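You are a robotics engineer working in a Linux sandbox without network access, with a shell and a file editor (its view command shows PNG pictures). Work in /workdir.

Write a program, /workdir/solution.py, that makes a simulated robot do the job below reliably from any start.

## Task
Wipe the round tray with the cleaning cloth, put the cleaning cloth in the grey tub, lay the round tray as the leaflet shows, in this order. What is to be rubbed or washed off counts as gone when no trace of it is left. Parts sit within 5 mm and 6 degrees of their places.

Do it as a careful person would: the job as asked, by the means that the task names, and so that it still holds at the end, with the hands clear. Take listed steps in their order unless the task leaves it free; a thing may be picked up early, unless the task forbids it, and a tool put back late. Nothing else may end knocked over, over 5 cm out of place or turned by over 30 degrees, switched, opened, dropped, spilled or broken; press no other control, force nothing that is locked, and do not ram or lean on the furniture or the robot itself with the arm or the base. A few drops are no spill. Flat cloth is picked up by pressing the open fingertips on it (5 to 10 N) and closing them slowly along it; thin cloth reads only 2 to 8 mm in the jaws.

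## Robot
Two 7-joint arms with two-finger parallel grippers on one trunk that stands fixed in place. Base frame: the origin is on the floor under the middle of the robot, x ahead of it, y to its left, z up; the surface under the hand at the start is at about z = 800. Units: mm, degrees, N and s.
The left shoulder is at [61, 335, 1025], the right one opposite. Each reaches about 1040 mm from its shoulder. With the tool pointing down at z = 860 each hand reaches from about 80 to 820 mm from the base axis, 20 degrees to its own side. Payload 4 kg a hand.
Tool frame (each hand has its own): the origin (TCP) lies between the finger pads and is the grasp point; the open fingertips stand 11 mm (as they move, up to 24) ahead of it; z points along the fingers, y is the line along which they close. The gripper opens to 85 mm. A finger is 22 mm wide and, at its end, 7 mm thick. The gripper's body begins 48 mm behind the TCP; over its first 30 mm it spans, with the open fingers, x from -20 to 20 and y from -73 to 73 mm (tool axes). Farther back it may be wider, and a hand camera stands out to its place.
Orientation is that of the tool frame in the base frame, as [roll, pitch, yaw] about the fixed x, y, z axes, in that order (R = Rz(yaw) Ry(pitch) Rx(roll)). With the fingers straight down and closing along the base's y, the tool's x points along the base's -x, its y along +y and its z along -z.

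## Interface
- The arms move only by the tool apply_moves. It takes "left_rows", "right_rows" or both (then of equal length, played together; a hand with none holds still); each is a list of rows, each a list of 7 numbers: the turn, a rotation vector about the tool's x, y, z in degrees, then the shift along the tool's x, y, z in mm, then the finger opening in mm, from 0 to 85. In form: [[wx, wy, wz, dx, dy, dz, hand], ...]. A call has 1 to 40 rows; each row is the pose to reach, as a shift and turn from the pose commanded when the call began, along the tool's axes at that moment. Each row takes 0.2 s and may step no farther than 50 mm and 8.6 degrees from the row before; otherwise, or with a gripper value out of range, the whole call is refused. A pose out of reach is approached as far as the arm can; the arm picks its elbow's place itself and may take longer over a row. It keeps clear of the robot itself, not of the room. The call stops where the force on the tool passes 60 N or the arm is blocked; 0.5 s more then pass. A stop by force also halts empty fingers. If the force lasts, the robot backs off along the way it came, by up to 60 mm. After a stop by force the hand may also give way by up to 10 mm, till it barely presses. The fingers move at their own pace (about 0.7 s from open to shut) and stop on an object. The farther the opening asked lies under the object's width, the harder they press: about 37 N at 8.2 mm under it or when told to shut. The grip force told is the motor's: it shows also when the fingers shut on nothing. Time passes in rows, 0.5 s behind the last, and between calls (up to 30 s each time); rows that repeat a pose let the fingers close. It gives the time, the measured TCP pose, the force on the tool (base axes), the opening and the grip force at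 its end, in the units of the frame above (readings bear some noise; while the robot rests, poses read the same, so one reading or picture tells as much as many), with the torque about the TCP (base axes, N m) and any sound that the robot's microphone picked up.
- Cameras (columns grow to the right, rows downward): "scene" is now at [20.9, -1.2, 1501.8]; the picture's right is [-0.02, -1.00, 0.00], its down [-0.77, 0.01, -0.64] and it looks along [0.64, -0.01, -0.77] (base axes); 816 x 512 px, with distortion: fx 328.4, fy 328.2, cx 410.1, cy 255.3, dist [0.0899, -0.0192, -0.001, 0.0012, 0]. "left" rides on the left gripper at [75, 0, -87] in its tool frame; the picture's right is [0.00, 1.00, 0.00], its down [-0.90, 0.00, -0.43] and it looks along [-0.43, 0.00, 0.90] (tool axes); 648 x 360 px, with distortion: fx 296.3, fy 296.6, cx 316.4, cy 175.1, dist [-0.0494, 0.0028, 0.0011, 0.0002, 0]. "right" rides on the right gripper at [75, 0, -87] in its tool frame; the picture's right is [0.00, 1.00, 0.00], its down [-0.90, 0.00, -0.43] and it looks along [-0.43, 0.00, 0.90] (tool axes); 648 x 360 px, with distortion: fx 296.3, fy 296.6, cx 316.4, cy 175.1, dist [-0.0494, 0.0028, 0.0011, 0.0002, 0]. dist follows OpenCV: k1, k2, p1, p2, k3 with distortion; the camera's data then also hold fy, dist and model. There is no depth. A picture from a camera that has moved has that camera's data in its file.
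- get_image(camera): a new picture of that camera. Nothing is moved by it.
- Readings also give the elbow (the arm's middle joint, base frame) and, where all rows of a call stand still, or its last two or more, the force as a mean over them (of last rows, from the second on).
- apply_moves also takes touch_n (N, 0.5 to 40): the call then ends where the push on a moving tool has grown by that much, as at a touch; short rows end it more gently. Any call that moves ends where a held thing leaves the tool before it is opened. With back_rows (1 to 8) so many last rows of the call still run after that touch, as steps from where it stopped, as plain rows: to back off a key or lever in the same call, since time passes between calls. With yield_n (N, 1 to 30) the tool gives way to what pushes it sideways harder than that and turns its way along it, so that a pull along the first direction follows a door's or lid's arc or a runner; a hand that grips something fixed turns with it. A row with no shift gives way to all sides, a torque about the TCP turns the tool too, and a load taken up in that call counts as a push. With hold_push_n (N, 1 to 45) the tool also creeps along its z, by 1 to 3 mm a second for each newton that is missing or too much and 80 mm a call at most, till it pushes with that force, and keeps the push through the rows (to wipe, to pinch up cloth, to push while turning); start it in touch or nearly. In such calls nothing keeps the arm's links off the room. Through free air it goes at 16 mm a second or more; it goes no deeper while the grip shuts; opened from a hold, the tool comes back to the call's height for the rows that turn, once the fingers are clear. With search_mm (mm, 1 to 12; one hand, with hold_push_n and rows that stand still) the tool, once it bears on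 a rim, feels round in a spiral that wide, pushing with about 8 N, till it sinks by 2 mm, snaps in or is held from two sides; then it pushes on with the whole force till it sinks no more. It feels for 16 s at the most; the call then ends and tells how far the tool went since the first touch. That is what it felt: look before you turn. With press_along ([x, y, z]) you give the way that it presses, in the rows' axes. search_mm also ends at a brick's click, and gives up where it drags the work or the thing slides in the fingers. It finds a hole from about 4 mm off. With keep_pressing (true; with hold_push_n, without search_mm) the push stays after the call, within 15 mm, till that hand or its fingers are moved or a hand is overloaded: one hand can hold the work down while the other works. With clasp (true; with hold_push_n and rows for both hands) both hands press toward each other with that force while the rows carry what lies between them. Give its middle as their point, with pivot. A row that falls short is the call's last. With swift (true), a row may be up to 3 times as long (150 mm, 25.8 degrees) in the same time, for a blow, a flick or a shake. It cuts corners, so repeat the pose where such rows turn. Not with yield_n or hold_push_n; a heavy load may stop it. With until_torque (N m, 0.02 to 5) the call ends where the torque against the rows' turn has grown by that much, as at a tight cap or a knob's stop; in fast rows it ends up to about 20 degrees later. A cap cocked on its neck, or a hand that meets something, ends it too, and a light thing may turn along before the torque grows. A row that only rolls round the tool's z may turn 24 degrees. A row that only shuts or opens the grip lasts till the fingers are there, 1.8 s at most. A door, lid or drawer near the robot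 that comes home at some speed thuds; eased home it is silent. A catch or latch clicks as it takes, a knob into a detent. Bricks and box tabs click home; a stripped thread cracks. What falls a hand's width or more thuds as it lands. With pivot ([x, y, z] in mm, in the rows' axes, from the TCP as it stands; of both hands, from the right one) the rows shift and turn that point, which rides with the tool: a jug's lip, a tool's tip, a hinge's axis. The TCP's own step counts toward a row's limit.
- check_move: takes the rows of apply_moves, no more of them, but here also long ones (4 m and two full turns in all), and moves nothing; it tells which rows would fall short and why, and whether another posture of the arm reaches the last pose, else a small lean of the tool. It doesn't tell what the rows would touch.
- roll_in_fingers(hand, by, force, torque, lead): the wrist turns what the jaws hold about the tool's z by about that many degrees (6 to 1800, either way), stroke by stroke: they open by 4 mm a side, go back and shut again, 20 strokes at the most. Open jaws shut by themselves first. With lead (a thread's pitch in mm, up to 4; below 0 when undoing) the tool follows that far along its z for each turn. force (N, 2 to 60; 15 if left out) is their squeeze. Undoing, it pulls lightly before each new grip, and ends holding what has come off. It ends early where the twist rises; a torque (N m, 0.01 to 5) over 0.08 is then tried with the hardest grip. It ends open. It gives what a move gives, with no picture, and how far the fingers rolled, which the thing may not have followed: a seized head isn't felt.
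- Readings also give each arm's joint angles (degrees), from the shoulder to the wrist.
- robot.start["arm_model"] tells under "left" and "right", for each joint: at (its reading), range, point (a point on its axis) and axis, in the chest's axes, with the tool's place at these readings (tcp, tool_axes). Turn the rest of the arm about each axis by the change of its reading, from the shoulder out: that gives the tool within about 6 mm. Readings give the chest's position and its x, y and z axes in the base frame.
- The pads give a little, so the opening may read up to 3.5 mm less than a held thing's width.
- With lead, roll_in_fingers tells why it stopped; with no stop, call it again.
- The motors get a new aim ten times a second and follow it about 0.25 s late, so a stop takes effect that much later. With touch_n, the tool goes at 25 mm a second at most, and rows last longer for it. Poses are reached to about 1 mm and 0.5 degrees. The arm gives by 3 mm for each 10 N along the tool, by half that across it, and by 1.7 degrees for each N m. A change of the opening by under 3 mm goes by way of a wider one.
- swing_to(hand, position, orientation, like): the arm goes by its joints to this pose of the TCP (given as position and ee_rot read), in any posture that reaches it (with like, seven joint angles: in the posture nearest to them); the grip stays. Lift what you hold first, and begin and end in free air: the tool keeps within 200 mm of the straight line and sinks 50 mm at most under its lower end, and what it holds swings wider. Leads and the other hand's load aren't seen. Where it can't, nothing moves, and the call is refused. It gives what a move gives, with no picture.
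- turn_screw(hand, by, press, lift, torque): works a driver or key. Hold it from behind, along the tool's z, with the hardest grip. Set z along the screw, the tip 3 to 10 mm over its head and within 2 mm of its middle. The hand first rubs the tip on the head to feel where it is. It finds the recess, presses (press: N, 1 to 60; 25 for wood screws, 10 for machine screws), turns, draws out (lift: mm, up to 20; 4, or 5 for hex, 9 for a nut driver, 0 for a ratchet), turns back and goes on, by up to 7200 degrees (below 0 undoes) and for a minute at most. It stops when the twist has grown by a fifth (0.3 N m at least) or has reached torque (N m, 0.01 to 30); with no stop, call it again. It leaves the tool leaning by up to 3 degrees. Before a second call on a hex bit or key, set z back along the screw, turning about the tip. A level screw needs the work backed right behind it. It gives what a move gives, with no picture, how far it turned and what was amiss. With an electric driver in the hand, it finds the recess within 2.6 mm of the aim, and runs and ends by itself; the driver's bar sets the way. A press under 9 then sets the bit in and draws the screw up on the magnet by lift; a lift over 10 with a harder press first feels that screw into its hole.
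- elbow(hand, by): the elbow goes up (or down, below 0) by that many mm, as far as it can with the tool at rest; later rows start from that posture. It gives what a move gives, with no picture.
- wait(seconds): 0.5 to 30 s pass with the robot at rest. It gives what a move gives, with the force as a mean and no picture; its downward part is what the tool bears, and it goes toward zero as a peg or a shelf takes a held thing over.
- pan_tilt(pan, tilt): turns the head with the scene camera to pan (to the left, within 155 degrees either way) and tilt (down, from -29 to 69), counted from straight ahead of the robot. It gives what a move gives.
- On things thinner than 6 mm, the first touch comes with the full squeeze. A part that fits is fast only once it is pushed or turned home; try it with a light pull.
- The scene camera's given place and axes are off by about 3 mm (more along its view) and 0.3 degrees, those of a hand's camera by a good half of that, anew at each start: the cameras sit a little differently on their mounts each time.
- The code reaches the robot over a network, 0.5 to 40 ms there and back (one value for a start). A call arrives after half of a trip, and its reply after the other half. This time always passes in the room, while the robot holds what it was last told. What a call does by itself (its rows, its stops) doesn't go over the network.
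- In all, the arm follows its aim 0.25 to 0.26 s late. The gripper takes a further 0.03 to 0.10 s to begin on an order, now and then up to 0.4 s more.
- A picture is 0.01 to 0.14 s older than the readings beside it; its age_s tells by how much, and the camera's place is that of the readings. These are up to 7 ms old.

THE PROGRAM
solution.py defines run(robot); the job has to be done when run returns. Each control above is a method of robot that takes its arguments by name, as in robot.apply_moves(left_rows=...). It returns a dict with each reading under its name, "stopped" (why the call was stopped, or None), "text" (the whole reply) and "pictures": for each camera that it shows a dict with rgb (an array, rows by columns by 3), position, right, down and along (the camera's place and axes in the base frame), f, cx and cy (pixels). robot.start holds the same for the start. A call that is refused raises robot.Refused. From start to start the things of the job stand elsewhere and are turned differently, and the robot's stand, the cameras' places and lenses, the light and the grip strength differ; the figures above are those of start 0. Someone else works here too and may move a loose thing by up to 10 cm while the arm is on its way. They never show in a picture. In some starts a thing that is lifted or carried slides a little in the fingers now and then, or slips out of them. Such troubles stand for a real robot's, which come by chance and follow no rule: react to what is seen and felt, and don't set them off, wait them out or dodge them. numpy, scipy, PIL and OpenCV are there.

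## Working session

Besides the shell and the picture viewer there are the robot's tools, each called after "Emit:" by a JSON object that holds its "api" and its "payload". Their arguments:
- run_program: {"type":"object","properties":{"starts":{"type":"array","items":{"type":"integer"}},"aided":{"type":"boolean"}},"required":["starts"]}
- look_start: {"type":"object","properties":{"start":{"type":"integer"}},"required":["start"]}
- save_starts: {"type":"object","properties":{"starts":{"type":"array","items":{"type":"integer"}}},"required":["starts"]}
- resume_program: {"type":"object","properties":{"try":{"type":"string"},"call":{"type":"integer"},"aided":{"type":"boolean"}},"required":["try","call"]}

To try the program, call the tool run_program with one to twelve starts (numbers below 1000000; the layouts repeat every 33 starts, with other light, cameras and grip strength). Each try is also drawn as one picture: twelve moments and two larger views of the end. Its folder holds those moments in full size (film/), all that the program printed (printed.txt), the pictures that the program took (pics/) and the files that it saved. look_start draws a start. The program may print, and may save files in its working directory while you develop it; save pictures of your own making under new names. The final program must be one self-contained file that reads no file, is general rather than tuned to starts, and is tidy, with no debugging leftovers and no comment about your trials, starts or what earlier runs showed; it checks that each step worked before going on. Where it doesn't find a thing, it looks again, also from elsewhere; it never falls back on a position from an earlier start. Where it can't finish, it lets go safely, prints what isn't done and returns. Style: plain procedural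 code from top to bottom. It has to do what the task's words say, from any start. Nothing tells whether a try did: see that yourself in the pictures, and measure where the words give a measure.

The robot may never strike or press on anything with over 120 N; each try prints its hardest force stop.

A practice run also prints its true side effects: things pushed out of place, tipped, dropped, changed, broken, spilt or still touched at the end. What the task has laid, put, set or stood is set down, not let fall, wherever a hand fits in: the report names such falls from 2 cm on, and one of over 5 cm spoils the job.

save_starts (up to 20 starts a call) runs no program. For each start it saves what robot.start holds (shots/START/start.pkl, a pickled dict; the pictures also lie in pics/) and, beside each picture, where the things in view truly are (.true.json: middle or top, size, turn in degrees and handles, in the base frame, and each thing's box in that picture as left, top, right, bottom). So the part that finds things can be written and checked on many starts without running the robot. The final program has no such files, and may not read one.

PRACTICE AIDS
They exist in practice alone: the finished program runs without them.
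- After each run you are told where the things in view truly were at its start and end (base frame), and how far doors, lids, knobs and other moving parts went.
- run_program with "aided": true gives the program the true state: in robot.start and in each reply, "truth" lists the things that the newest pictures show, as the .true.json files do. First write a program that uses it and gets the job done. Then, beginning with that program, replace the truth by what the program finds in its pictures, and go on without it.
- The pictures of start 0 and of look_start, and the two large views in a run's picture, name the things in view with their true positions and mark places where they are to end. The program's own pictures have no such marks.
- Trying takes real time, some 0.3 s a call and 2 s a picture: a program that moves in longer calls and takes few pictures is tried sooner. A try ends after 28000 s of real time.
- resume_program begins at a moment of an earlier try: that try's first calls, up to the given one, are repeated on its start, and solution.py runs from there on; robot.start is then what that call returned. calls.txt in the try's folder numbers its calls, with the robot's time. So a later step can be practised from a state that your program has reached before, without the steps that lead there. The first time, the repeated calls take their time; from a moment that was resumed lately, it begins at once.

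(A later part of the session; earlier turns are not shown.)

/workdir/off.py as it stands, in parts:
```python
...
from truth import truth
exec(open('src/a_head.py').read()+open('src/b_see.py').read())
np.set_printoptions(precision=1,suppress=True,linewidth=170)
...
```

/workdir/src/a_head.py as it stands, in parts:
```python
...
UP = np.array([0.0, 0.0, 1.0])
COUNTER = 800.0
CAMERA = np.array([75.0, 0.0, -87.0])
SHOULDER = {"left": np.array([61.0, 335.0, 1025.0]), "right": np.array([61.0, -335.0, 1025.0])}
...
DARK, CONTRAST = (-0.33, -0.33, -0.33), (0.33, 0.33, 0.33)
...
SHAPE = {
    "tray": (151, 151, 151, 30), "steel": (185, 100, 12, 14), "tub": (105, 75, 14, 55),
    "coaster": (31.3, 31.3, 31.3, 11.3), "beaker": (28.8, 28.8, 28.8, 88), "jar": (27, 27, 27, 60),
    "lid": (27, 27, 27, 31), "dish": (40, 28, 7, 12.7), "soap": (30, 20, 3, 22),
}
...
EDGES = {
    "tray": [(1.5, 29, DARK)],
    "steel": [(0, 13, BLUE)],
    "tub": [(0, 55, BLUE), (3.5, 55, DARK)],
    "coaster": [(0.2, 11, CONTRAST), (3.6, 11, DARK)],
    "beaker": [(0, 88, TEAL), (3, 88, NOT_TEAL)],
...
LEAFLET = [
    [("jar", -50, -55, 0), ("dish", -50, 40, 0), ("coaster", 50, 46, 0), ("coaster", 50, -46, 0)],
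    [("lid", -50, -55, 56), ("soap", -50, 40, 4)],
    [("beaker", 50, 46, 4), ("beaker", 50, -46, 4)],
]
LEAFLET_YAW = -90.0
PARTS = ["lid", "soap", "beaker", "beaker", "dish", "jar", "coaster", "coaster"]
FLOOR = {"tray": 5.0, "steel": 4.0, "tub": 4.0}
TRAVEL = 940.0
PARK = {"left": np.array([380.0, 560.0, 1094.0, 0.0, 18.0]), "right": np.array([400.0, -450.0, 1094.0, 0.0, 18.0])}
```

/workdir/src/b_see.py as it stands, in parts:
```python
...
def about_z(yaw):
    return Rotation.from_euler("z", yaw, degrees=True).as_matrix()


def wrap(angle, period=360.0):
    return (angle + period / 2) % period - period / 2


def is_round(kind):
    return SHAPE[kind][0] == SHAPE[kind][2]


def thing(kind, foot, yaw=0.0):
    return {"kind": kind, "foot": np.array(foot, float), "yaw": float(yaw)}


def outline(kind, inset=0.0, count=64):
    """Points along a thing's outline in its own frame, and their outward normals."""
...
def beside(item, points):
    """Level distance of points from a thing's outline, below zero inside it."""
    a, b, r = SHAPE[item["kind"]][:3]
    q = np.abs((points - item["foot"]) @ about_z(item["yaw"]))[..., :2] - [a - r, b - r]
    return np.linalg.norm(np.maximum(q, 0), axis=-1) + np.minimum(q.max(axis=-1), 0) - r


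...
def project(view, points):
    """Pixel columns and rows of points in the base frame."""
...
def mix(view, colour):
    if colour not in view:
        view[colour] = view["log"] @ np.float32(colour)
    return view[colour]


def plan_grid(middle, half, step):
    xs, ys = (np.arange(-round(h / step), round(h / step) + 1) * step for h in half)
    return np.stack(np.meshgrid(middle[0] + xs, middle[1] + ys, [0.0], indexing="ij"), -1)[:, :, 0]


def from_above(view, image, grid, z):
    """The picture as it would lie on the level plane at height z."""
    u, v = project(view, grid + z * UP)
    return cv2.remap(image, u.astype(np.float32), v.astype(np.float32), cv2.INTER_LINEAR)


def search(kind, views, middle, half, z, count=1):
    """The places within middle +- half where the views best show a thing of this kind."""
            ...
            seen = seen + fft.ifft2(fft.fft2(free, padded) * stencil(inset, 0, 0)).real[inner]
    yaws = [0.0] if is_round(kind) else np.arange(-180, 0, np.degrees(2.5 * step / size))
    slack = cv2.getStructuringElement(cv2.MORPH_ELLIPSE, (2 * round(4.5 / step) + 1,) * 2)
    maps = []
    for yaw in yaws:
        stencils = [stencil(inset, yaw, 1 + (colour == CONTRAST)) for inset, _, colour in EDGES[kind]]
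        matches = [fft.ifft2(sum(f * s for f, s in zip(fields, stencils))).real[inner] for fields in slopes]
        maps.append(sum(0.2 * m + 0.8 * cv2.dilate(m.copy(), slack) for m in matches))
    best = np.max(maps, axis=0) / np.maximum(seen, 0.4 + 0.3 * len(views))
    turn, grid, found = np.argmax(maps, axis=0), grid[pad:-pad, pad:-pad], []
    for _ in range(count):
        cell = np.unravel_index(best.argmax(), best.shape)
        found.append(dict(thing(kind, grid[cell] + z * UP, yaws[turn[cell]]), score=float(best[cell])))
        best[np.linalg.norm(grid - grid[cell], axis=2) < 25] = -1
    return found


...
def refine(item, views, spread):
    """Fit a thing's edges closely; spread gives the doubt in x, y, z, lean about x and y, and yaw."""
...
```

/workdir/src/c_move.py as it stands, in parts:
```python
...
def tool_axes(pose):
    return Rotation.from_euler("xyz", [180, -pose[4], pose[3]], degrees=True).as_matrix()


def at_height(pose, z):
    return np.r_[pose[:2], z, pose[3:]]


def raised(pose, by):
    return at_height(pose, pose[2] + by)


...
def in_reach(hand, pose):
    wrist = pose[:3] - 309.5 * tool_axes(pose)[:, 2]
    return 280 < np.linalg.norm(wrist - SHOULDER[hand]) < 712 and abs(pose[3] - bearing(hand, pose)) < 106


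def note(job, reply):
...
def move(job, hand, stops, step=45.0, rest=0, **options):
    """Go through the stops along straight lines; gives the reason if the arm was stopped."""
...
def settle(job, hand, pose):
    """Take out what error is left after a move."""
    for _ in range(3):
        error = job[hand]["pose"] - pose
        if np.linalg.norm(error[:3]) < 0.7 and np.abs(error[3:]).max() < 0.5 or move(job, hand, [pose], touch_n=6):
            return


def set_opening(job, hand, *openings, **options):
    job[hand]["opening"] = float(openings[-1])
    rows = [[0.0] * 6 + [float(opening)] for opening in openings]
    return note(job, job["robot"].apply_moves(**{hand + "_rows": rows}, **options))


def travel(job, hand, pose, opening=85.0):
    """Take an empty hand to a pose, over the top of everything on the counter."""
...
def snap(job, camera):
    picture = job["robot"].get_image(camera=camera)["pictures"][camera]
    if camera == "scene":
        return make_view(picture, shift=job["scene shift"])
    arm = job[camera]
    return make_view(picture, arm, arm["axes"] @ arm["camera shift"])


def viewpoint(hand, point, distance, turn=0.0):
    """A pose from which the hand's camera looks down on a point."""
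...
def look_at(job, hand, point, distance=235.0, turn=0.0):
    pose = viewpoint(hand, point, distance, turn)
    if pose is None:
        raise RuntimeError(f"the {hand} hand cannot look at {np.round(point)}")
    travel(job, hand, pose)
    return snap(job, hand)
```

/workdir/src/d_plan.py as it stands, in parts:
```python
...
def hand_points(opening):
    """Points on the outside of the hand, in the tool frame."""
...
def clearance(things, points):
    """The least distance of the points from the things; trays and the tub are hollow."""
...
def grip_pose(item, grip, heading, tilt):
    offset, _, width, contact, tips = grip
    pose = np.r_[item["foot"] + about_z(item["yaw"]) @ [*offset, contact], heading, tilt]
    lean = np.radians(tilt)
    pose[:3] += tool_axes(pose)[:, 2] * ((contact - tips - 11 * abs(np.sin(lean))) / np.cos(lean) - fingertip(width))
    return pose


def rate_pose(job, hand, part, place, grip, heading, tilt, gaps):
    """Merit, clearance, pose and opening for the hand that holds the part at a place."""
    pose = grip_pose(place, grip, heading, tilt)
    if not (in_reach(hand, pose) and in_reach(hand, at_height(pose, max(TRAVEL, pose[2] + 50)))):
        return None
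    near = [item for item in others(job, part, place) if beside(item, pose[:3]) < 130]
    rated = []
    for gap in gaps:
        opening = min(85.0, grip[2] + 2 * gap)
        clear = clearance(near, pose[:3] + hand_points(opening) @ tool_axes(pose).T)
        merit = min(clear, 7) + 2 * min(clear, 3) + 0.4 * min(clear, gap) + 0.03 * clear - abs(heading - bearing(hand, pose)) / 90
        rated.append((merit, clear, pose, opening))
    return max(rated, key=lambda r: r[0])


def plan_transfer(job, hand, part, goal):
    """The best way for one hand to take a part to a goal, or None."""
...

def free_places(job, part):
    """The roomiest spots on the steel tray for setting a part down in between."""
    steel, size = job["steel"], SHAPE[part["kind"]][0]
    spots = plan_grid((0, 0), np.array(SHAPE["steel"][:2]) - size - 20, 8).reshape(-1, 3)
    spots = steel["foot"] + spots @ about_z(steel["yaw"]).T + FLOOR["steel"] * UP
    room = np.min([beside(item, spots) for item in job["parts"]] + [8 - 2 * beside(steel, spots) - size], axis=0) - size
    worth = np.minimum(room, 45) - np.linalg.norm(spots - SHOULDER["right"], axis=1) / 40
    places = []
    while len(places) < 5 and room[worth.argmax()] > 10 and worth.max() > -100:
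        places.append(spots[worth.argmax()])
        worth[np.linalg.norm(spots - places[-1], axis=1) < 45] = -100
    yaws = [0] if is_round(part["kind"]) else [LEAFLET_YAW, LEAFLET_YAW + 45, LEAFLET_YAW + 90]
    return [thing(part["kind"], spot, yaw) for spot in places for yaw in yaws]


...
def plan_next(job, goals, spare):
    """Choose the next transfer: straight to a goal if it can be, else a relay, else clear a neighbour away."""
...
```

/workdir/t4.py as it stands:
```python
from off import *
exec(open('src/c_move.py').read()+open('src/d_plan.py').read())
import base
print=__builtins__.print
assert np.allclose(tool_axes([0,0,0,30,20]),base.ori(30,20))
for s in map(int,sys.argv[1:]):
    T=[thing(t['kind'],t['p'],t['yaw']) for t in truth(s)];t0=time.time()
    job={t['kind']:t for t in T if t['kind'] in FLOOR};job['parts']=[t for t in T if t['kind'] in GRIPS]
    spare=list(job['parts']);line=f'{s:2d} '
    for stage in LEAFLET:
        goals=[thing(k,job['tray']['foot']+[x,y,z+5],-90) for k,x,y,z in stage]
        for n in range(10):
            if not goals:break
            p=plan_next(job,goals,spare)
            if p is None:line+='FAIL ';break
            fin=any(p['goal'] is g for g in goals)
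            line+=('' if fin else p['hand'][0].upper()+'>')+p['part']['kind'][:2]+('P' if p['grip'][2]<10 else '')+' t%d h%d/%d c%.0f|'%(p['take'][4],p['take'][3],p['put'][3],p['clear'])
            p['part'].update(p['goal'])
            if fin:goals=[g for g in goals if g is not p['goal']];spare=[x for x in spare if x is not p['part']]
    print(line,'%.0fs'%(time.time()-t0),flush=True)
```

```bash
cd /workdir
python - <<'E'
s=open('src/a_head.py').read()
s=s.replace('np.array([380.0, 560.0, 1094.0, 0.0, 18.0])','np.array([330.0, 640.0, 1120.0, 0.0, 18.0])')
open('src/a_head.py','w').write(s)
s=open('src/d_plan.py').read()
s=s.replace('''    if not (in_reach(hand, pose) and in_reach(hand, at_height(pose, max(TRAVEL, pose[2] + 50)))):''','''    top = max(TRAVEL, pose[2] - place["foot"][2] + COUNTER + 115)
    if not (in_reach(hand, pose) and in_reach(hand, at_height(pose, top))):''')
s=s.replace('def free_places(','''def carry_height(job, plan):
    """The lowest height of the part's foot at which it and the hand pass over everything on the way."""
    part, take, put = plan["part"], plan["take"], plan["put"]
    things = [job[kind] for kind in FLOOR] + [item for item in job["parts"] if item is not part]
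    reach = np.hypot(*SHAPE[part["kind"]][:2]) if not is_round(part["kind"]) else SHAPE[part["kind"]][0]
    drop = take[2] - part["foot"][2]
    ring = (outline("coaster", count=16)[1] * (reach + np.hypot(*plan["grip"][0])) - drop * UP)
    lowest = max(part["foot"][2], plan["goal"]["foot"][2]) + 25
    for height in np.arange(lowest, COUNTER + 110, 10):
        poses = np.linspace(at_height(take, height + drop), at_height(put, height + drop), 30)
        points = [pose[:3] + np.r_[ring, hand_points(plan["grip"][2]) @ tool_axes(pose).T] for pose in poses]
        if clearance(things, np.concatenate(points)) > 14:
            return height
    return COUNTER + 115


def free_places(''')
open('src/d_plan.py','w').write(s)
s=open('src/b_see.py').read()
s=s.replace('np.maximum(seen, 0.4 + 0.3 * len(views))','np.maximum(seen, 0.5 if len(views) == 1 else 1.3)')
open('src/b_see.py','w').write(s)
E
cat > src/e_find.py <<'E'


# ---------------------------------------------------------------- finding things

def level(job, item):
    """The height at which a thing's foot rests at its place."""
    for goal in job["goals"]:
        if goal["kind"] == item["kind"] and np.linalg.norm((goal["foot"] - item["foot"])[:2]) < 12:
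            return goal["foot"][2]
    floors = [FLOOR[kind] for kind in FLOOR if item["kind"] not in FLOOR and beside(job[kind], item["foot"]) < 0]
    return COUNTER + max(floors, default=0)


def in_view(view, item):
    """The share of a thing's top edge that the picture can show."""
    u, v = project(view, item["foot"] + outline(item["kind"])[0] @ about_z(item["yaw"]).T + SHAPE[item["kind"]][3] * UP)
    return map_coordinates(view["free"], [v, u], order=1).mean()


def confirm(job, item, view, doubt=12.0):
    """Fit a known thing anew in a close view; false if it is not there."""
    rough = search(item["kind"], [view], item["foot"], (doubt, doubt), item["foot"][2])[0]
    if rough["score"] < (0.4 if item["kind"] == "tub" else 0.55):
        return False
    fine = refine(rough, [view], (1.5, 1.5, 2, 0, 0, 2))
    rise = level(job, fine) - fine["foot"][2]
    if abs(rise) < 5 or item["kind"] in FLOOR:
        ray = fine["foot"] + EDGES[item["kind"]][0][1] * UP - view["position"]
        fine["foot"] += ray * rise / ray[2]
    item.update(foot=fine["foot"], yaw=fine["yaw"])
    return True


def find_tray(job):
    """Find the round tray from the head, then closely from the right hand; gives the close view."""
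    for pan in (None, -15, 15, 0):
        travel(job, "right", PARK["right"])
        if pan is not None:
            note(job, job["robot"].pan_tilt(pan=pan, tilt=48))
        for rough in search("tray", [snap(job, "scene")], (650, 0), (300, 550), COUNTER, 2):
            if rough["score"] > 0.5 and viewpoint("right", rough["foot"], 310) is not None:
                view, job["tray"] = look_at(job, "right", rough["foot"], 310), dict(rough)
                if confirm(job, job["tray"], view, 60):
                    job["scene shift"] = job["scene shift"] + np.clip(job["tray"]["foot"] - rough["foot"], -10, 10)
                    return view
    raise RuntimeError("the round tray was not found")


def survey(job):
    """Find the steel tray, the tub and all parts not yet laid, with all three cameras."""
    middle = job["tray"]["foot"]
    for shift in ((0, 0), (-40, -90), (40, 70)):
        travel(job, "left", PARK["left"])
        travel(job, "right", PARK["right"])
        views = [snap(job, "scene")]
        for hand, y in (("left", 540), ("right", middle[1] + 200 + shift[1])):
            travel(job, hand, np.array([middle[0] - 370 + shift[0], y, 1094, 0, 18]))
            views.append(snap(job, hand))
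        if job["goals"]:
            views.append(look_at(job, "right", middle - [60, 0, 0], 330))
        area = middle + [-150, 270, 0], (310, 500)
        for kind in ("steel", "tub"):
            rough = search(kind, views, middle + [-280, 170, 0], (150, 400), COUNTER)[0]
            job[kind] = refine(rough, views[2:3], (3, 3, 0, 0, 0, 1.5))
        parts, wanted = list(job["laid"]), list(PARTS)
        for part in parts:
            wanted.remove(part["kind"])
        for kind in dict.fromkeys(wanted):
            for rough in search(kind, views, *area, COUNTER + 2, 12):
                taken = parts + [item for item in job["ruled out"] if item["kind"] == kind]
                free = all(np.linalg.norm((item["foot"] - rough["foot"])[:2]) > 42 or item["kind"] == RESTS_ON.get(kind)
                           for item in taken)
                if free and kind in wanted and rough["score"] > (0.3 if kind == "beaker" else 0.45):
                    rough["foot"][2] = level(job, rough)
                    parts.append(rough)
                    wanted.remove(kind)
        job["parts"] = parts
        if not wanted:
            return


def calibrate(job, hand):
    """See one round part from three sides to learn how the hand's camera sits on its mount."""
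    turns = (-80, 0, 80)
    for part in sorted(job["parts"], key=lambda item: abs(np.linalg.norm(item["foot"] - SHOULDER[hand]) - 520)):
        if is_round(part["kind"]) and all(viewpoint(hand, part["foot"], 235, turn) is not None for turn in turns):
            rows, seen = [], []
            for turn in turns:
                view = look_at(job, hand, part["foot"], turn=turn)
                rough = search(part["kind"], [view], part["foot"], (15, 15), part["foot"][2])[0]
                seen += list(refine(rough, [view], (1.5, 1.5, 4, 0, 0, 0))["foot"] - part["foot"])
                rows += list(np.c_[np.eye(3)[:, :2], -job[hand]["axes"]])
            answer = np.linalg.lstsq(np.array(rows), np.array(seen), rcond=None)[0]
            if np.abs(np.array(rows) @ answer - seen).max() < 2.5 and np.abs(answer[2:]).max() < 9:
                job[hand]["camera shift"] = job[hand]["camera shift"] + answer[2:]
                return
E
cat > src/f_job.py <<'E'


# ---------------------------------------------------------------- wiping

def find_cloth(job, view):
    """The middle of the cloth on the dark tray, or None."""
    grid = plan_grid(job["tray"]["foot"], (150, 150), 2)
    inside = beside(job["tray"], grid) < -8
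    colour = from_above(view, view["log"], grid, COUNTER + 15)
    bright = colour.max(axis=2)
    cloth = (bright > np.percentile(bright[inside], 35) + 0.45) & inside
    cloth = cv2.morphologyEx(cloth.astype(np.uint8), cv2.MORPH_OPEN, np.ones((7, 7), np.uint8)) > 0
    if cloth.sum() < 400:
        return None
    return grid[cloth].mean(axis=0) + COUNTER * UP


def holds_cloth(job):
    return 1.5 < job["right"]["width"] < 45


def pinch_cloth(job, spot):
    """Press the open fingertips on the cloth and close them slowly along it."""
    pose = np.r_[spot[:2], COUNTER + 62, 0, 10]
    travel(job, "right", pose)
    move(job, "right", [at_height(pose, COUNTER + 12)], touch_n=4)
    set_opening(job, "right", *np.linspace(85, 0, 19)[1:], 0, 0, 0, 0, hold_push_n=8)
    move(job, "right", [raised(job["right"]["pose"], 30)], step=15, rest=1)
    return holds_cloth(job)


def rub(job, rings):
    """Rub the cloth round the tray's floor in rings; false if it leaves the fingers."""
    arm, middle = job["right"], job["tray"]["foot"][:2] - [8, 0]
    move(job, "right", [np.r_[middle + [rings[0], 0], COUNTER + 62, 0, 20]], step=25)
    move(job, "right", [at_height(arm["pose"], COUNTER + 26)], touch_n=4)
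    for radius in rings:
        if not holds_cloth(job):
            return False
        angles = np.linspace(0, 2 * np.pi, max(9, int(radius * 0.27)) + 1)
        stops = [np.r_[middle + radius * np.array([np.cos(a), np.sin(a)]), arm["at"][2], 0, 20] for a in angles]
        move(job, "right", stops, step=28, hold_push_n=8, press_along=(-UP @ arm["axes"]).tolist())
    return holds_cloth(job)


def count_specks(job, view):
    """Count the small bright points on the tray's floor."""
    grid = plan_grid(job["tray"]["foot"], (128, 128), 0.7)
    flat, free = (from_above(view, image, grid, COUNTER + FLOOR["tray"]) for image in (mix(view, CONTRAST), view["free"]))
    ring = np.zeros((11, 11), np.uint8)
    cv2.circle(ring, (5, 5), 5, 1)
    around = cv2.dilate(flat, ring)
    dark = around < np.median(flat[(free > 0.9) & (beside(job["tray"], grid) < -25)]) + 0.35
    specks = (flat - around > 0.06) & dark & (free > 0.9) & (beside(job["tray"], grid) < -25)
    return cv2.connectedComponents(specks.astype(np.uint8))[0] - 1


def tray_is_clean(job):
    """Look at the tray past both sides of the cloth in the hand."""
    specks = 0
    for x, y in ((-10, 105), (-10, -105), (-90, -105), (-90, 105)):
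        pose = np.r_[job["tray"]["foot"] + [x, y, 235], 0, 25]
        pose[:3] -= tool_axes(pose) @ CAMERA
        move(job, "right", [at_height(job["right"]["pose"], pose[2]), pose], rest=2)
        specks += count_specks(job, snap(job, "right"))
    return specks < 3


def wipe_tray(job):
    view = find_tray(job)
    spot = find_cloth(job, view)
    pinch_cloth(job, spot)
    if job.get("wipe", True):
        rub(job, (25, 55, 85, 108, 95, 70, 40, 12))
        tray_is_clean(job)


def cloth_to_tub(job):
    arm, tub = job["right"], job["tub"]
    above = np.r_[tub["foot"][:2], COUNTER + 175, wrap(tub["yaw"] + 90, 180), 0]
    move(job, "right", [at_height(arm["pose"], above[2]), above], rest=2)
    confirm(job, tub, snap(job, "right"), 30)
    above[:2] = tub["foot"][:2]
    move(job, "right", [above, at_height(above, COUNTER + 55)], step=25)
    move(job, "right", [at_height(above, COUNTER + 26)], touch_n=3)
    set_opening(job, "right", 30, 45, 60, 60)
    move(job, "right", [at_height(above, TRAVEL)], step=25)
    look_at(job, "right", tub["foot"], 280)


# ---------------------------------------------------------------- laying

def offset_from(item, goal):
    """Distance and turn of a part from its goal."""
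    turn = 0 if is_round(item["kind"]) else abs(wrap(item["yaw"] - goal["yaw"], 180))
    return np.linalg.norm((item["foot"] - goal["foot"])[:2]), turn


def holds(job, plan):
    return -4.5 < job[plan["hand"]]["width"] - plan["grip"][2] < 4 and job[plan["hand"]]["width"] > 0.8


def check_around(job, part, view):
    """Fit a part and its neighbours anew; false if one of them is no longer there."""
    job["steel"] = refine(job["steel"], [view], (1.5, 1.5, 0, 0, 0, 0.4))
    if not confirm(job, part, view):
        job["ruled out"].append(part)
        return False
    near = [item for item in job["parts"] if item is not part and beside(item, part["foot"]) < 100
            and not any(item is laid for laid in job["laid"])]
    for item in near:
        if in_view(view, item) > 0.7:
            confirm(job, item, view)
    return True


def pick_up(job, plan):
    """Grip the part of a plan; false if it has moved or is not in the fingers afterwards."""
    hand, part, grip = plan["hand"], plan["part"], plan["grip"]
    lift = SHAPE[part["kind"]][3] - grip[4] + 25
    travel(job, hand, raised(plan["take"], lift), plan["wide"])
    before = dict(part)
    if not confirm(job, part, snap(job, hand)) or max(offset_from(part, before)) > 5:
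        return False
    turn = 0 if is_round(part["kind"]) else wrap(part["yaw"] - before["yaw"], 180)
    part["yaw"] = before["yaw"] + turn
    plan["take"] = take = grip_pose(part, grip, plan["take"][3] + turn, plan["take"][4])
    move(job, hand, [raised(take, lift - 17)])
    settle(job, hand, raised(take, lift - 17))
    move(job, hand, [take], touch_n=4)
    if job[hand]["at"][2] > take[2] + 3:
        return False
    settle(job, hand, take)
    set_opening(job, hand, *[max(grip[2] - 12, 0)] * 3)
    return holds(job, plan)


def held_part(job, plan):
    """Where the part in the fingers is now, as the hand's camera sees it."""
    arm, part = job[plan["hand"]], plan["part"]
    turn = arm["pose"][3] - plan["take"][3]
    expected = thing(part["kind"], arm["at"] + about_z(turn) @ (part["foot"] - plan["take"][:3]), part["yaw"] + turn)
    view = snap(job, plan["hand"])
    rough = search(part["kind"], [view], expected["foot"], (10, 10), expected["foot"][2])[0]
    if rough["score"] < 0.4:
        return expected
    return refine(dict(rough, yaw=expected["yaw"]), [view], (1.5, 1.5, 2, 2, 2, 1))


def let_go(job, hand, opening):
    set_opening(job, hand, *np.linspace(job[hand]["width"], opening, 3)[1:], opening)
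    move(job, hand, [raised(job[hand]["pose"], 40)], step=15)


def set_down(job, plan):
    """Carry the held part to its goal and set it down; false if it was lost on the way."""
    hand, part, goal = plan["hand"], plan["part"], plan["goal"]
    arm = job[hand]
    carry = carry_height(job, plan) + plan["take"][2] - part["foot"][2]
    move(job, hand, [raised(plan["take"], 15)], step=8)
    move(job, hand, [at_height(plan["take"], carry), at_height(plan["put"], carry), raised(plan["put"], 16)], step=30, rest=1)
    if not holds(job, plan):
        return False
    held = held_part(job, plan)
    turn = 0 if is_round(part["kind"]) else wrap(goal["yaw"] - held["yaw"], 180)
    put = np.r_[goal["foot"] + about_z(turn) @ (arm["at"] - held["foot"]), arm["pose"][3] + turn, arm["pose"][4]]
    settle(job, hand, raised(put, 12))
    move(job, hand, [raised(put, -8)], step=3, touch_n=3)
    held_part(job, plan)
    let_go(job, hand, plan["loose"])
    part.update(foot=goal["foot"].copy(), yaw=goal["yaw"])
    return True


def transfer(job, plan):
    """Carry out one plan; false if things have to be looked for again."""
    hand, part = plan["hand"], plan["part"]
    if not job[hand]["camera shift"].any():
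        calibrate(job, hand)
    if not check_around(job, part, look_at(job, hand, part["foot"])):
        return False
    plan = plan_transfer(job, hand, part, plan["goal"])
    if plan is None:
        return True
    if not (pick_up(job, plan) and set_down(job, plan)):
        let_go(job, hand, plan["wide"])
        return False
    view = look_at(job, hand, part["foot"])
    if beside(job["tray"], part["foot"]) < 0:
        confirm(job, job["tray"], view)
    return confirm(job, part, view)


def lay_tray(job):
    confirm(job, job["tray"], look_at(job, "right", job["tray"]["foot"], 290), 30)
    for stage in LEAFLET:
        goals = [thing(kind, job["tray"]["foot"] + [x, y, z + FLOOR["tray"]], LEAFLET_YAW) for kind, x, y, z in stage]
        job["goals"] += goals
        for _ in range(2 * len(goals) + 1):
            spare = [part for part in job["parts"] if not any(part is laid for laid in job["laid"])]
            plan = plan_next(job, goals, spare) if goals else None
            if plan is None:
                break
            if not transfer(job, plan):
                survey(job)
            elif any(plan["goal"] is goal for goal in goals):
                goals = [goal for goal in goals if goal is not plan["goal"]]
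                job["laid"].append(plan["part"])
    look_at(job, "right", job["tray"]["foot"], 310)


def run(robot):
    job = {"robot": robot, "scene shift": np.zeros(3), "parts": [], "laid": [], "goals": [], "ruled out": []}
    for hand, heading in (("left", -180), ("right", 180)):
        job[hand] = {"pose": np.array([0.0, 0, 0, heading, 0]), "opening": 85.0, "camera shift": np.zeros(3)}
    note(job, robot.start)
    travel(job, "left", PARK["left"])
    find_tray(job)
    survey(job)
    calibrate(job, "right")
    wipe_tray(job)
    cloth_to_tub(job)
    lay_tray(job)
    travel(job, "right", PARK["right"])
E
python - <<'E'
s=open('/workdir/src/a_head.py').read()
s=s.replace('LEAFLET_YAW = -90.0\n','LEAFLET_YAW = -90.0\nRESTS_ON = {"lid": "jar", "soap": "dish", "beaker": "coaster"}\n')
open('/workdir/src/a_head.py','w').write(s)
E
cat > src/z_dev.py <<'E'


# ================= development tail
import builtins, traceback, time as _t
_LOG = open("log.txt", "w")
np.set_printoptions(precision=1, suppress=True, linewidth=200)
_J = {}
def _s(x):
    if isinstance(x, dict) and "kind" in x:
        return f"<{x['kind']} {x['foot']} y{x['yaw']:.1f}" + (f" s{x['score']:.2f}" if 'score' in x else "") + (f" lean{x['lean'].as_rotvec(degrees=True)[:2]}" if 'lean' in x and x['lean'].magnitude() > .002 else "") + ">"
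    if isinstance(x, dict) and "take" in x:
        return f"<plan {x['hand']} {_s(x['part'])}->{x['goal']['foot']} w{x['grip'][2]} take{x['take']} put{x['put']} c{x['clear']:.1f} wide{x['wide']}>"
    if isinstance(x, dict): return "."
    if isinstance(x, list): return "[" + " ".join(_s(i) for i in x[:3]) + "]"
    return str(x)
def _log(*a): builtins.print("%6.1f" % _J.get("t", 0), *a, file=_LOG, flush=True)
def print(*a): _log("PRINT", *a); builtins.print(*a)
class _Proxy:
    def __init__(s, r): s.r = r; s.start = r.start; s.Refused = r.Refused; s.n = 0
    def __getattr__(s, name):
        def f(**k):
            r = getattr(s.r, name)(**k); s.n += 1; _J["t"] = r.get("time_s", _J.get("t", 0))
            if name == "get_image": _log(f"  #{s.n} pic", k["camera"])
            elif name == "apply_moves":
                h = "left" if "left_rows" in k else "right"
                _log(f"  #{s.n} {h[0]} n{len(k[h + '_rows'])}", *[f"{a}={v}" for a, v in k.items() if "rows" not in a and a != "press_along"], np.array(r[h + "_position"]), "w", r[h + "_width"], "f", np.array(r[h + "_ft_force"]), "q", np.array(r[h + "_joint angles"]).round().astype(int), r["stopped"] or "", r.get("sound", "") or "", *[f"{a}:{v}" for a, v in r.items() if "sound" in a or "heard" in a])
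            else: _log(f"  #{s.n}", name, r.get("stopped"))
            return r
        return f
def _wrap(name):
    g = globals()[name]
    def f(*a, **k):
        r = g(*a, **k)
        _log(name, *[_s(x) for x in a if not (isinstance(x, dict) and "robot" in x)], "=>", _s(r))
        if name == "calibrate": _log("  shift", a[0][a[1]]["camera shift"])
        if name == "survey": _log("  SURVEY", *[_s(p) for p in a[0]["parts"] + [a[0]["steel"], a[0]["tub"]]])
        return r
    globals()[name] = f
for _n in _WRAP.split():
    if _n in globals(): _wrap(_n)
_run = run
def run(robot):
    try: _run(_Proxy(robot))
    except Exception: _log(traceback.format_exc()); builtins.print("CRASH")
E
cat > build.sh <<'E'
#!/bin/bash
cd /workdir; cat src/a_head.py src/b_see.py src/c_move.py src/d_plan.py src/e_find.py src/f_job.py > solution.py
if [ "$1" = dev ]; then echo '_WRAP="confirm survey calibrate find_cloth count_specks plan_next pick_up held_part set_down carry_height transfer search refine"' >> solution.py; cat src/z_dev.py >> solution.py; [ -n "$2" ] && cat $2 >> solution.py; fi
python -c "import ast;ast.parse(open('solution.py').read())" && wc -l solution.py
E
chmod +x build.sh; ./build.sh dev
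```

```text
876 solution.py
```

Emit:
{"api": "run_program", "payload": {"starts": [0,2,24,17], "aided": true}}

```text
start 0: the program ran to its end; ended at 356 s after 245 calls; force stops 0; side effects: none; picture: runs/011_start0/film.png
truly, at the start (base frame, mm): cleaning cloth middle [736.0, -196.0, 818.0]; round tray middle [742.0, -195.0, 815.0], turned -90.0 degrees; cloth tub top [495.0, -261.0, 804.0], turned -89.0 degrees; coaster middle [389.0, 30.0, 810.0], turned -90.0 degrees; tooth beaker middle [481.0, 30.0, 848.0], turned -90.0 degrees; coaster middle [389.0, -60.0, 810.0], turned -90.0 degrees; tooth beaker middle [481.0, -60.0, 848.0], turned -90.0 degrees; oblong soap dish middle [571.0, 145.0, 806.0], turned 77.0 degrees; wrapped soap middle [389.0, 113.0, 815.0], turned -90.0 degrees; cotton pad jar middle [571.0, 325.0, 830.0], turned -92.0 degrees; jar lid middle [481.0, 154.0, 819.0], turned 119.0 degrees; steel service tray middle [435.0, 75.0, 807.0], turned -90.0 degrees; grey tub middle [495.0, -261.0, 827.0], turned -89.0 degrees
truly, at the end (base frame, mm): cleaning cloth middle [497.0, -264.0, 817.0]; round tray middle [740.0, -196.0, 815.0], turned -89.0 degrees; cloth tub top [495.0, -261.0, 804.0], turned -89.0 degrees; coaster middle [790.0, -241.0, 811.0], turned -114.0 degrees; tooth beaker middle [786.0, -151.0, 854.0], turned -146.0 degrees; coaster middle [790.0, -150.0, 811.0], turned -42.0 degrees; tooth beaker middle [789.0, -242.0, 854.0], turned -117.0 degrees; oblong soap dish middle [696.0, -166.0, 811.0], turned 87.0 degrees; wrapped soap middle [694.0, -157.0, 825.0], turned -89.0 degrees; cotton pad jar middle [689.0, -264.0, 835.0], turned -128.0 degrees; jar lid middle [689.0, -250.0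, 880.0], turned 83.0 degrees; grey tub middle [495.0, -261.0, 827.0], turned -89.0 degrees; squeegee middle [653.0, 718.0, 812.0], turned 90.0 degrees
truly, parts that move: amenity box lid turns from 0 (shut) to 100 (open) degrees: -0 at the start, -0 to -0 on the way, -0 at the end; towel ring turns from 0 (shut) to 100 (open) degrees: 0 at the start, 0 to 0 on the way, 0 at the end; basin stopper slides from 0 (shut) to 13 (open) mm: 13 at the start, 13 to 13 on the way, 13 at the end; right cupboard door turns from 0 (shut) to 100 (open) degrees: 0 at the start, 0 to 0 on the way, 0 at the end

start 2: the program ran to its end; ended at 418 s after 276 calls; force stops 0; side effects: none; picture: runs/011_start2/film.png
truly, at the start (base frame, mm): cleaning cloth middle [686.0, -146.0, 818.0]; round tray middle [692.0, -145.0, 815.0], turned -90.0 degrees; cloth tub top [383.0, -218.0, 804.0], turned -89.0 degrees; coaster middle [339.0, 80.0, 810.0], turned -90.0 degrees; tooth beaker middle [320.0, -15.0, 848.0], turned -177.0 degrees; coaster middle [523.0, 84.0, 806.0], turned 164.0 degrees; tooth beaker middle [433.0, -33.0, 848.0], turned -27.0 degrees; oblong soap dish middle [339.0, 255.0, 810.0], turned -90.0 degrees; wrapped soap middle [520.0, 436.0, 811.0], turned -146.0 degrees; cotton pad jar middle [519.0, 326.0, 830.0], turned 99.0 degrees; jar lid middle [427.0, 181.0, 819.0], turned 11.0 degrees; grey tub middle [383.0, -218.0, 827.0], turned -89.0 degrees; steel service tray middle [385.0, 125.0, 807.0], turned -90.0 degrees
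truly, at the end (base frame, mm): cleaning cloth middle [399.0, -221.0, 818.0]; round tray middle [683.0, -154.0, 815.0], turned -84.0 degrees; cloth tub top [383.0, -218.0, 804.0], turned -89.0 degrees; coaster middle [732.0, -109.0, 811.0], turned -105.0 degrees; tooth beaker middle [730.0, -107.0, 854.0], turned 155.0 degrees; coaster middle [732.0, -200.0, 811.0], turned 176.0 degrees; tooth beaker middle [730.0, -201.0, 854.0], turned -51.0 degrees; oblong soap dish middle [633.0, -114.0, 811.0], turned -90.0 degrees; wrapped soap middle [634.0, -119.0, 821.0], turned 89.0 degrees; cotton pad jar middle [632.0, -210.0, 835.0], turned 65.0 degrees; jar lid middle [631.0, -211.0, 873.0], turned -26.0 degrees; grey tub middle [383.0, -218.0, 827.0], turned -89.0 degrees; squeegee middle [603.0, 768.0, 812.0], turned 90.0 degrees
truly, parts that move: amenity box lid turns from 0 (shut) to 100 (open) degrees: -0 at the start, -0 to -0 on the way, -0 at the end; towel ring turns from 0 (shut) to 100 (open) degrees: 0 at the start, 0 to 0 on the way, 0 at the end; basin stopper slides from 0 (shut) to 13 (open) mm: 13 at the start, 13 to 13 on the way, 13 at the end; right cupboard door turns from 0 (shut) to 100 (open) degrees: 0 at the start, 0 to 0 on the way, 0 at the end

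start 24: the program ran to its end; ended at 357 s after 252 calls; force stops 0; side effects: none; picture: runs/011_start24/film.png
truly, at the start (base frame, mm): cleaning cloth middle [686.0, -246.0, 818.0]; round tray middle [692.0, -245.0, 815.0], turned -90.0 degrees; cloth tub top [397.0, -301.0, 804.0], turned -94.0 degrees; coaster middle [339.0, -20.0, 810.0], turned -90.0 degrees; tooth beaker middle [455.0, -124.0, 848.0], turned 39.0 degrees; coaster middle [339.0, -110.0, 810.0], turned -90.0 degrees; tooth beaker middle [515.0, 72.0, 844.0], turned 149.0 degrees; oblong soap dish middle [339.0, 155.0, 810.0], turned -90.0 degrees; wrapped soap middle [339.0, 63.0, 815.0], turned -90.0 degrees; cotton pad jar middle [366.0, 296.0, 830.0], turned -16.0 degrees; jar lid middle [530.0, -30.0, 815.0], turned -175.0 degrees; grey tub middle [397.0, -301.0, 827.0], turned -94.0 degrees; steel service tray middle [385.0, 25.0, 807.0], turned -90.0 degrees
truly, at the end (base frame, mm): cleaning cloth middle [398.0, -305.0, 818.0]; round tray middle [691.0, -246.0, 815.0], turned -89.0 degrees; cloth tub top [397.0, -301.0, 804.0], turned -94.0 degrees; coaster middle [741.0, -292.0, 811.0], turned -126.0 degrees; tooth beaker middle [738.0, -198.0, 854.0], turned 15.0 degrees; coaster middle [741.0, -199.0, 811.0], turned 162.0 degrees; tooth beaker middle [737.0, -290.0, 854.0], turned 113.0 degrees; oblong soap dish middle [642.0, -207.0, 811.0], turned -90.0 degrees; wrapped soap middle [642.0, -207.0, 821.0], turned -90.0 degrees; cotton pad jar middle [641.0, -301.0, 835.0], turned -76.0 degrees; jar lid middle [641.0, -301.0, 873.0], turned 150.0 degrees; grey tub middle [397.0, -301.0, 827.0], turned -94.0 degrees; squeegee middle [603.0,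 668.0, 812.0], turned 90.0 degrees
truly, parts that move: amenity box lid turns from 0 (shut) to 100 (open) degrees: -0 at the start, -0 to -0 on the way, -0 at the end; towel ring turns from 0 (shut) to 100 (open) degrees: 0 at the start, 0 to 0 on the way, 0 at the end; top drawer slides from 0 (shut) to 380 (open) mm: 0 at the start, 0 to 0 on the way, 0 at the end; right cupboard door turns from 0 (shut) to 100 (open) degrees: 0 at the start, 0 to 0 on the way, 0 at the end; basin stopper slides from 0 (shut) to 13 (open) mm: 13 at the start, 13 to 13 on the way, 13 at the end

start 17: the program ran to its end; ended at 515 s after 341 calls; force stops 0; side effects: none; picture: runs/011_start17/film.png
truly, at the start (base frame, mm): cleaning cloth middle [686.0, -46.0, 818.0]; round tray middle [692.0, -45.0, 815.0], turned -90.0 degrees; cloth tub top [365.0, -91.0, 804.0], turned -87.0 degrees; coaster middle [339.0, 180.0, 810.0], turned -90.0 degrees; tooth beaker middle [347.0, 267.0, 848.0], turned 105.0 degrees; coaster middle [329.0, 80.0, 810.0], turned 16.0 degrees; tooth beaker middle [452.0, 95.0, 848.0], turned 41.0 degrees; oblong soap dish middle [339.0, 355.0, 810.0], turned -90.0 degrees; wrapped soap middle [522.0, 247.0, 811.0], turned 152.0 degrees; cotton pad jar middle [377.0, 509.0, 830.0], turned -44.0 degrees; jar lid middle [435.0, 307.0, 819.0], turned -115.0 degrees; grey tub middle [365.0, -91.0, 827.0], turned -87.0 degrees; steel service tray middle [385.0, 225.0, 807.0], turned -90.0 degrees
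truly, at the end (base frame, mm): cleaning cloth middle [369.0, -93.0, 817.0]; round tray middle [685.0, -52.0, 815.0], turned -86.0 degrees; cloth tub top [365.0, -91.0, 804.0], turned -87.0 degrees; coaster middle [735.0, -8.0, 811.0], turned -90.0 degrees; tooth beaker middle [732.0, -6.0, 854.0], turned 69.0 degrees; coaster middle [734.0, -97.0, 811.0], turned 100.0 degrees; tooth beaker middle [734.0, -95.0, 854.0], turned 17.0 degrees; oblong soap dish middle [636.0, -13.0, 811.0], turned -90.0 degrees; wrapped soap middle [637.0, -13.0, 821.0], turned 90.0 degrees; cotton pad jar middle [636.0, -107.0, 835.0], turned -164.0 degrees; jar lid middle [637.0, -108.0, 873.0], turned -152.0 degrees
truly, parts that move: amenity box lid turns from 0 (shut) to 100 (open) degrees: -0 at the start, -0 to -0 on the way, -0 at the end; towel ring turns from 0 (shut) to 100 (open) degrees: 0 at the start, 0 to 0 on the way, 0 at the end; right cupboard door turns from 0 (shut) to 100 (open) degrees: 0 at the start, 0 to 0 on the way, 0 at the end; top drawer slides from 0 (shut) to 380 (open) mm: 0 at the start, 0 to 0 on the way, 0 at the end; basin stopper slides from 0 (shut) to 13 (open) mm: 13 at the start, 13 to 13 on the way, 13 at the end
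```

```bash
cd /workdir; ls runs/011_start0; cat runs/011_start0/printed.txt | head -c 600; grep -n "hold_push\|specks\|find_cloth\|shift\|confirm <tray" runs/011_start2/log.txt | cut -c1-170 | head -24;  grep -n "hold_push\|specks\|shift" runs/011_start24/log.txt | cut -c1-170 | head -24
```

```text
calls.txt
film
film.png
log.txt
pics
printed.txt
solution.py
11:  16.2 confirm <tray [ 689.8 -143.4  800. ] y-0.0 s0.89> . 60 => True
44:  48.1   shift [ 0.6  1.7 -0.3]
52:  55.0 confirm <tray [ 689.  -145.3  800. ] y-0.0 s0.84> . 60 => True
53:  55.0 find_cloth . => [ 679.9 -145.6  800. ]
56:  65.0   #27 r n22 hold_push_n=8 [ 681.1 -146.8  835.1] w 13.6 f [ 1.2 -1.6  8.7] q [ -2  57 -43  69  46  60 -46]  
60:  71.9   #31 r n10 hold_push_n=8 [ 705.7 -147.4  835.5] w 13.3 f [ 0.1 -1.8  7.2] q [  0  54 -37  76  52  48 -52]  
61:  75.6   #32 r n16 hold_push_n=8 [ 736.  -144.9  835.8] w 13.3 f [-1.  -0.4  7.4] q [  2  56 -34  68  47  49 -47]  
62:  81.0   #33 r n24 hold_push_n=8 [ 766.5 -146.3  835.7] w 13.3 f [-1.1 -2.   7.9] q [  5  59 -30  60  41  51 -40]  
63:  84.5   #34 r n15 hold_push_n=8 [ 574.8 -128.3  835.9] w 13.3 f [3.8 1.9 7.9] q [ 13  38 -20 103  45  29 -64]  
64:  88.1   #35 r n15 hold_push_n=8 [ 787.3 -151.8  835.7] w 13.3 f [-1.6 -2.3  7.9] q [  6  61 -25  54  36  53 -34]  
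65:  91.2   #36 r n13 hold_push_n=8 [ 587.5 -128.7  835.7] w 13.3 f [0.8 3.1 9.1] q [ 14  39 -16 100  39  29 -58]  
66:  94.4   #37 r n13 hold_push_n=8 [ 775.9 -150.6  835.5] w 13.3 f [-1.3 -0.9  8.8] q [  8  58 -22  58  32  50 -34]  
67:  98.7   #38 r n19 hold_push_n=8 [ 750.2 -145.1  835.7] w 13.3 f [-0.7 -2.5  7.7] q [  9  55 -19  65  30  46 -36]  
68: 101.7   #39 r n12 hold_push_n=8 [ 721.1 -145.7  835.5] w 13.3 f [-1.1 -2.5  6.7] q [ 10  51 -17  72  29  42 -38]  
69: 104.5   #40 r n11 hold_push_n=8 [ 693.2 -145.4  835.6] w 13.3 f [-0.6 -2.2  8.7] q [ 11  48 -15  79  29  38 -40]  
72: 106.4 count_specks . => 0
75: 108.8 count_specks . => 0
78: 110.4 count_specks . => 0
81: 112.7 count_specks . => 0
97: 126.7 confirm <tray [ 681.8 -154.   800. ] y0.0 s0.84> . 30 => True
138: 153.2 confirm <tray [ 679.7 -155.1  800. ] y-0.0 s0.84> . => True
187: 181.8 confirm <tray [ 680.7 -153.4  800. ] y0.0 s0.84> . => True
259: 236.8 confirm <tray [ 682.6 -153.4  800. ] y-0.0 s0.84> . => True
303: 260.2 confirm <tray [ 681.9 -155.1  800. ] y0.0 s0.84> . => True
44:  46.0   shift [-0.3  0.5  0.2]
56:  62.0   #27 r n22 hold_push_n=8 [ 685.8 -247.1  835. ] w 13.8 f [ 0.2 -2.   8.4] q [-153  -54 -137   74  -41   56   20]  
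60:  69.0   #31 r n10 hold_push_n=8 [ 710.3 -246.5  835.7] w 13.4 f [-1.  -1.4  8.1] q [-151  -52 -137   81  -48   43   28]  
61:  72.7   #32 r n16 hold_push_n=8 [ 740.2 -245.4  835.7] w 13.4 f [-1.5 -1.2  6.7] q [-152  -57 -133   73  -51   49   26]  
62:  78.0   #33 r n24 hold_push_n=8 [ 770.6 -244.4  835.6] w 13.4 f [-1.1 -0.6  7.5] q [-152  -62 -128   65  -55   55   24]  
63:  81.6   #34 r n15 hold_push_n=8 [ 578.4 -229.4  835.8] w 13.4 f [2.8 3.  8.8] q [-135  -45 -126  108  -65   37   45]  
64:  85.1   #35 r n15 hold_push_n=8 [ 791.9 -250.7  835.3] w 13.4 f [-1.7 -3.   8.3] q [-153  -66 -122   58  -60   60   24]  
65:  88.2   #36 r n13 hold_push_n=8 [ 591.8 -228.1  835.4] w 13.4 f [1.  3.3 7.8] q [-133  -49 -120  105  -68   43   46]  
66:  91.4   #37 r n13 hold_push_n=8 [ 779.  -250.2  835.5] w 13.4 f [ 0.1 -1.7  8.2] q [-151  -66 -118   63  -64   61   26]  
67:  95.7   #38 r n19 hold_push_n=8 [ 754.3 -244.1  835.4] w 13.4 f [-0.8 -1.7  7.7] q [-147  -65 -116   69  -67   60   31]  
68:  98.7   #39 r n12 hold_push_n=8 [ 725.1 -245.5  835.4] w 13.4 f [-1.6 -0.9  6.7] q [-144  -63 -114   76  -68   59   34]  
69: 101.4   #40 r n11 hold_push_n=8 [ 697.4 -245.8  835.4] w 13.4 f [-0.9 -2.4  8.2] q [-141  -61 -114   84  -70   56   39]  
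72: 103.3 count_specks . => 0
75: 105.7 count_specks . => 0
78: 107.3 count_specks . => 0
81: 109.5 count_specks . => 0
```

```bash
cd /workdir && grep -n "plan_next\|held_part\|^ *[0-9.]* confirm <\(jar\|dish\)" runs/011_start0/log.txt | sed 's/held_part.*=>/held/; s/plan_next.*=>//' | cut -c1-230 | head -50
```

```text
98: 127.3  <plan right <jar [575.2 325.  800. ] y0.0 s0.79>->[ 689.9 -250.8  805. ] w54 take[573.7 323.3 849.   48.   30. ] put[ 687.6 -251.2  854.    12.    30. ] c30.0 wide72>
104: 130.9 confirm <jar [570.7 326.2 800. ] y0.0 s0.79> . => True
109: 132.6 confirm <jar [570.7 325.8 800. ] y0.0 s0.79> . => True
125: 147.6 held <jar [ 693.5 -250.9  824.1] y-35.8 s0.73 lean[-0.1 -1.6]>
133: 151.9 held <jar [ 689.7 -250.3  805.7] y-35.8 s0.74 lean[-0.2 -1.9]>
145: 156.6 confirm <jar [ 688.6 -250.3  805. ] y0.0 s0.79> . => True
147: 156.6  <plan right <dish [573.7 143.5 800. ] y-105.2 s0.72>->[ 689.9 -155.8  805. ] w4 take[563.8 106.9 829.7 -15.2   0. ] put[ 689.9 -117.8  834.7   -0.     0. ] c10.6 wide22>
153: 159.5 confirm <dish [569.8 145.5 800. ] y-102.8 s0.72> . => True
161: 162.9 confirm <dish [569.5 145.6 800. ] y-102.8 s0.72> . => True
174: 173.4 held <dish [682.4 -69.8 822.1] y-86.8 s0.70 lean[7.9 7. ]>
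180: 179.1 held <dish [ 695.8 -165.5  816.9] y-92.4 s0.77 lean[1.8 2.3]>
192: 184.4 confirm <dish [ 695.7 -165.7  805. ] y-93.1 s0.72> . => True
194: 184.4  <plan right <coaster [392.2 -59.  804. ] y0.0 s0.71>->[ 789.9 -149.8  805. ] w62.6 take[389.5 -55.9 826.4 -48.   15. ] put[ 785.8 -150.6  827.4   12.    15. ] c6.5 wide73.6>
223: 206.3 held <coaster [ 790.7 -149.3  824. ] y47.8 s0.79 lean[ 0.2 -1.6]>
231: 210.5 held <coaster [ 788.8 -149.5  807.1] y47.8 s0.79 lean[-0.2 -0.5]>
245: 215.4  <plan right <coaster [388.3  31.  804. ] y0.0 s0.69>->[ 789.9 -241.8  805. ] w62.6 take[385.   28.5 826.4  36.   15. ] put[ 785.8 -242.6  827.4   12.    15. ] c7.1 wide80.6>
276: 236.2 held <coaster [ 789.4 -243.3  824.3] y-23.9 s0.76 lean[ 0.7 -1.5]>
282: 238.9 held <coaster [ 790.8 -240.9  807.9] y-24.0 s0.78 lean[ 2.  -1.1]>
296: 243.8  <plan right <lid [480.7 154.7 804. ] y0.0 s0.88>->[ 690.4 -251.2  861. ] w15 take[480.7 154.7 841.1  48.    0. ] put[ 690.4 -251.2  898.1   12.     0. ] c18.7 wide33>
325: 263.9 held <lid [ 690.4 -253.1  875.7] y-36.3 s0.66 lean[-2.5 -3.5]>
332: 267.1 held <lid [ 690.2 -250.9  866.4] y-36.3 s0.62 lean[-2.6 -3. ]>
345: 270.9  <plan right <soap [389.2 113.1 804. ] y-90.6 s0.85>->[ 690.4 -156.2  809. ] w40 take[389.2 113.1 837.5  89.4   0. ] put[ 690.4 -156.2  842.5   90.     0. ] c11.2 wide58>
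373: 289.2 held <soap [ 686.3 -157.1  826.6] y-90.7 s0.56 lean[-2.2 -0.1]>
379: 291.2 held <soap [ 691.1 -155.6  820.1] y-90.6 s0.51 lean[-1.6  0.6]>
393: 297.8  <plan right <beaker [481.   29.7 804. ] y0.0 s0.64>->[ 788.7 -149.4  809. ] w57.6 take[481.   29.7 888.1  72.   22. ] put[ 788.6 -149.4  893.1   12.    22. ] c30.0 wide75.6>
422: 315.6 held <beaker [ 793.8 -148.2  826.8] y-60.0 s0.74 lean[ 0.4 -2.4]>
430: 319.6 held <beaker [ 788.8 -150.   812.7] y-59.9 s0.74 lean[-0.1 -2.1]>
443: 323.4  <plan right <beaker [480.5 -60.2 804. ] y0.0 s0.63>->[ 788.7 -241.4  809. ] w57.6 take[480.6 -60.1 887.6  36.   15. ] put[ 788.8 -241.4  892.6   12.    15. ] c14.5 wide75.6>
470: 343.0 held <beaker [ 789.9 -238.4  824.4] y-23.9>
477: 347.4 held <beaker [ 788.4 -241.8  803.1] y-24.3>
```

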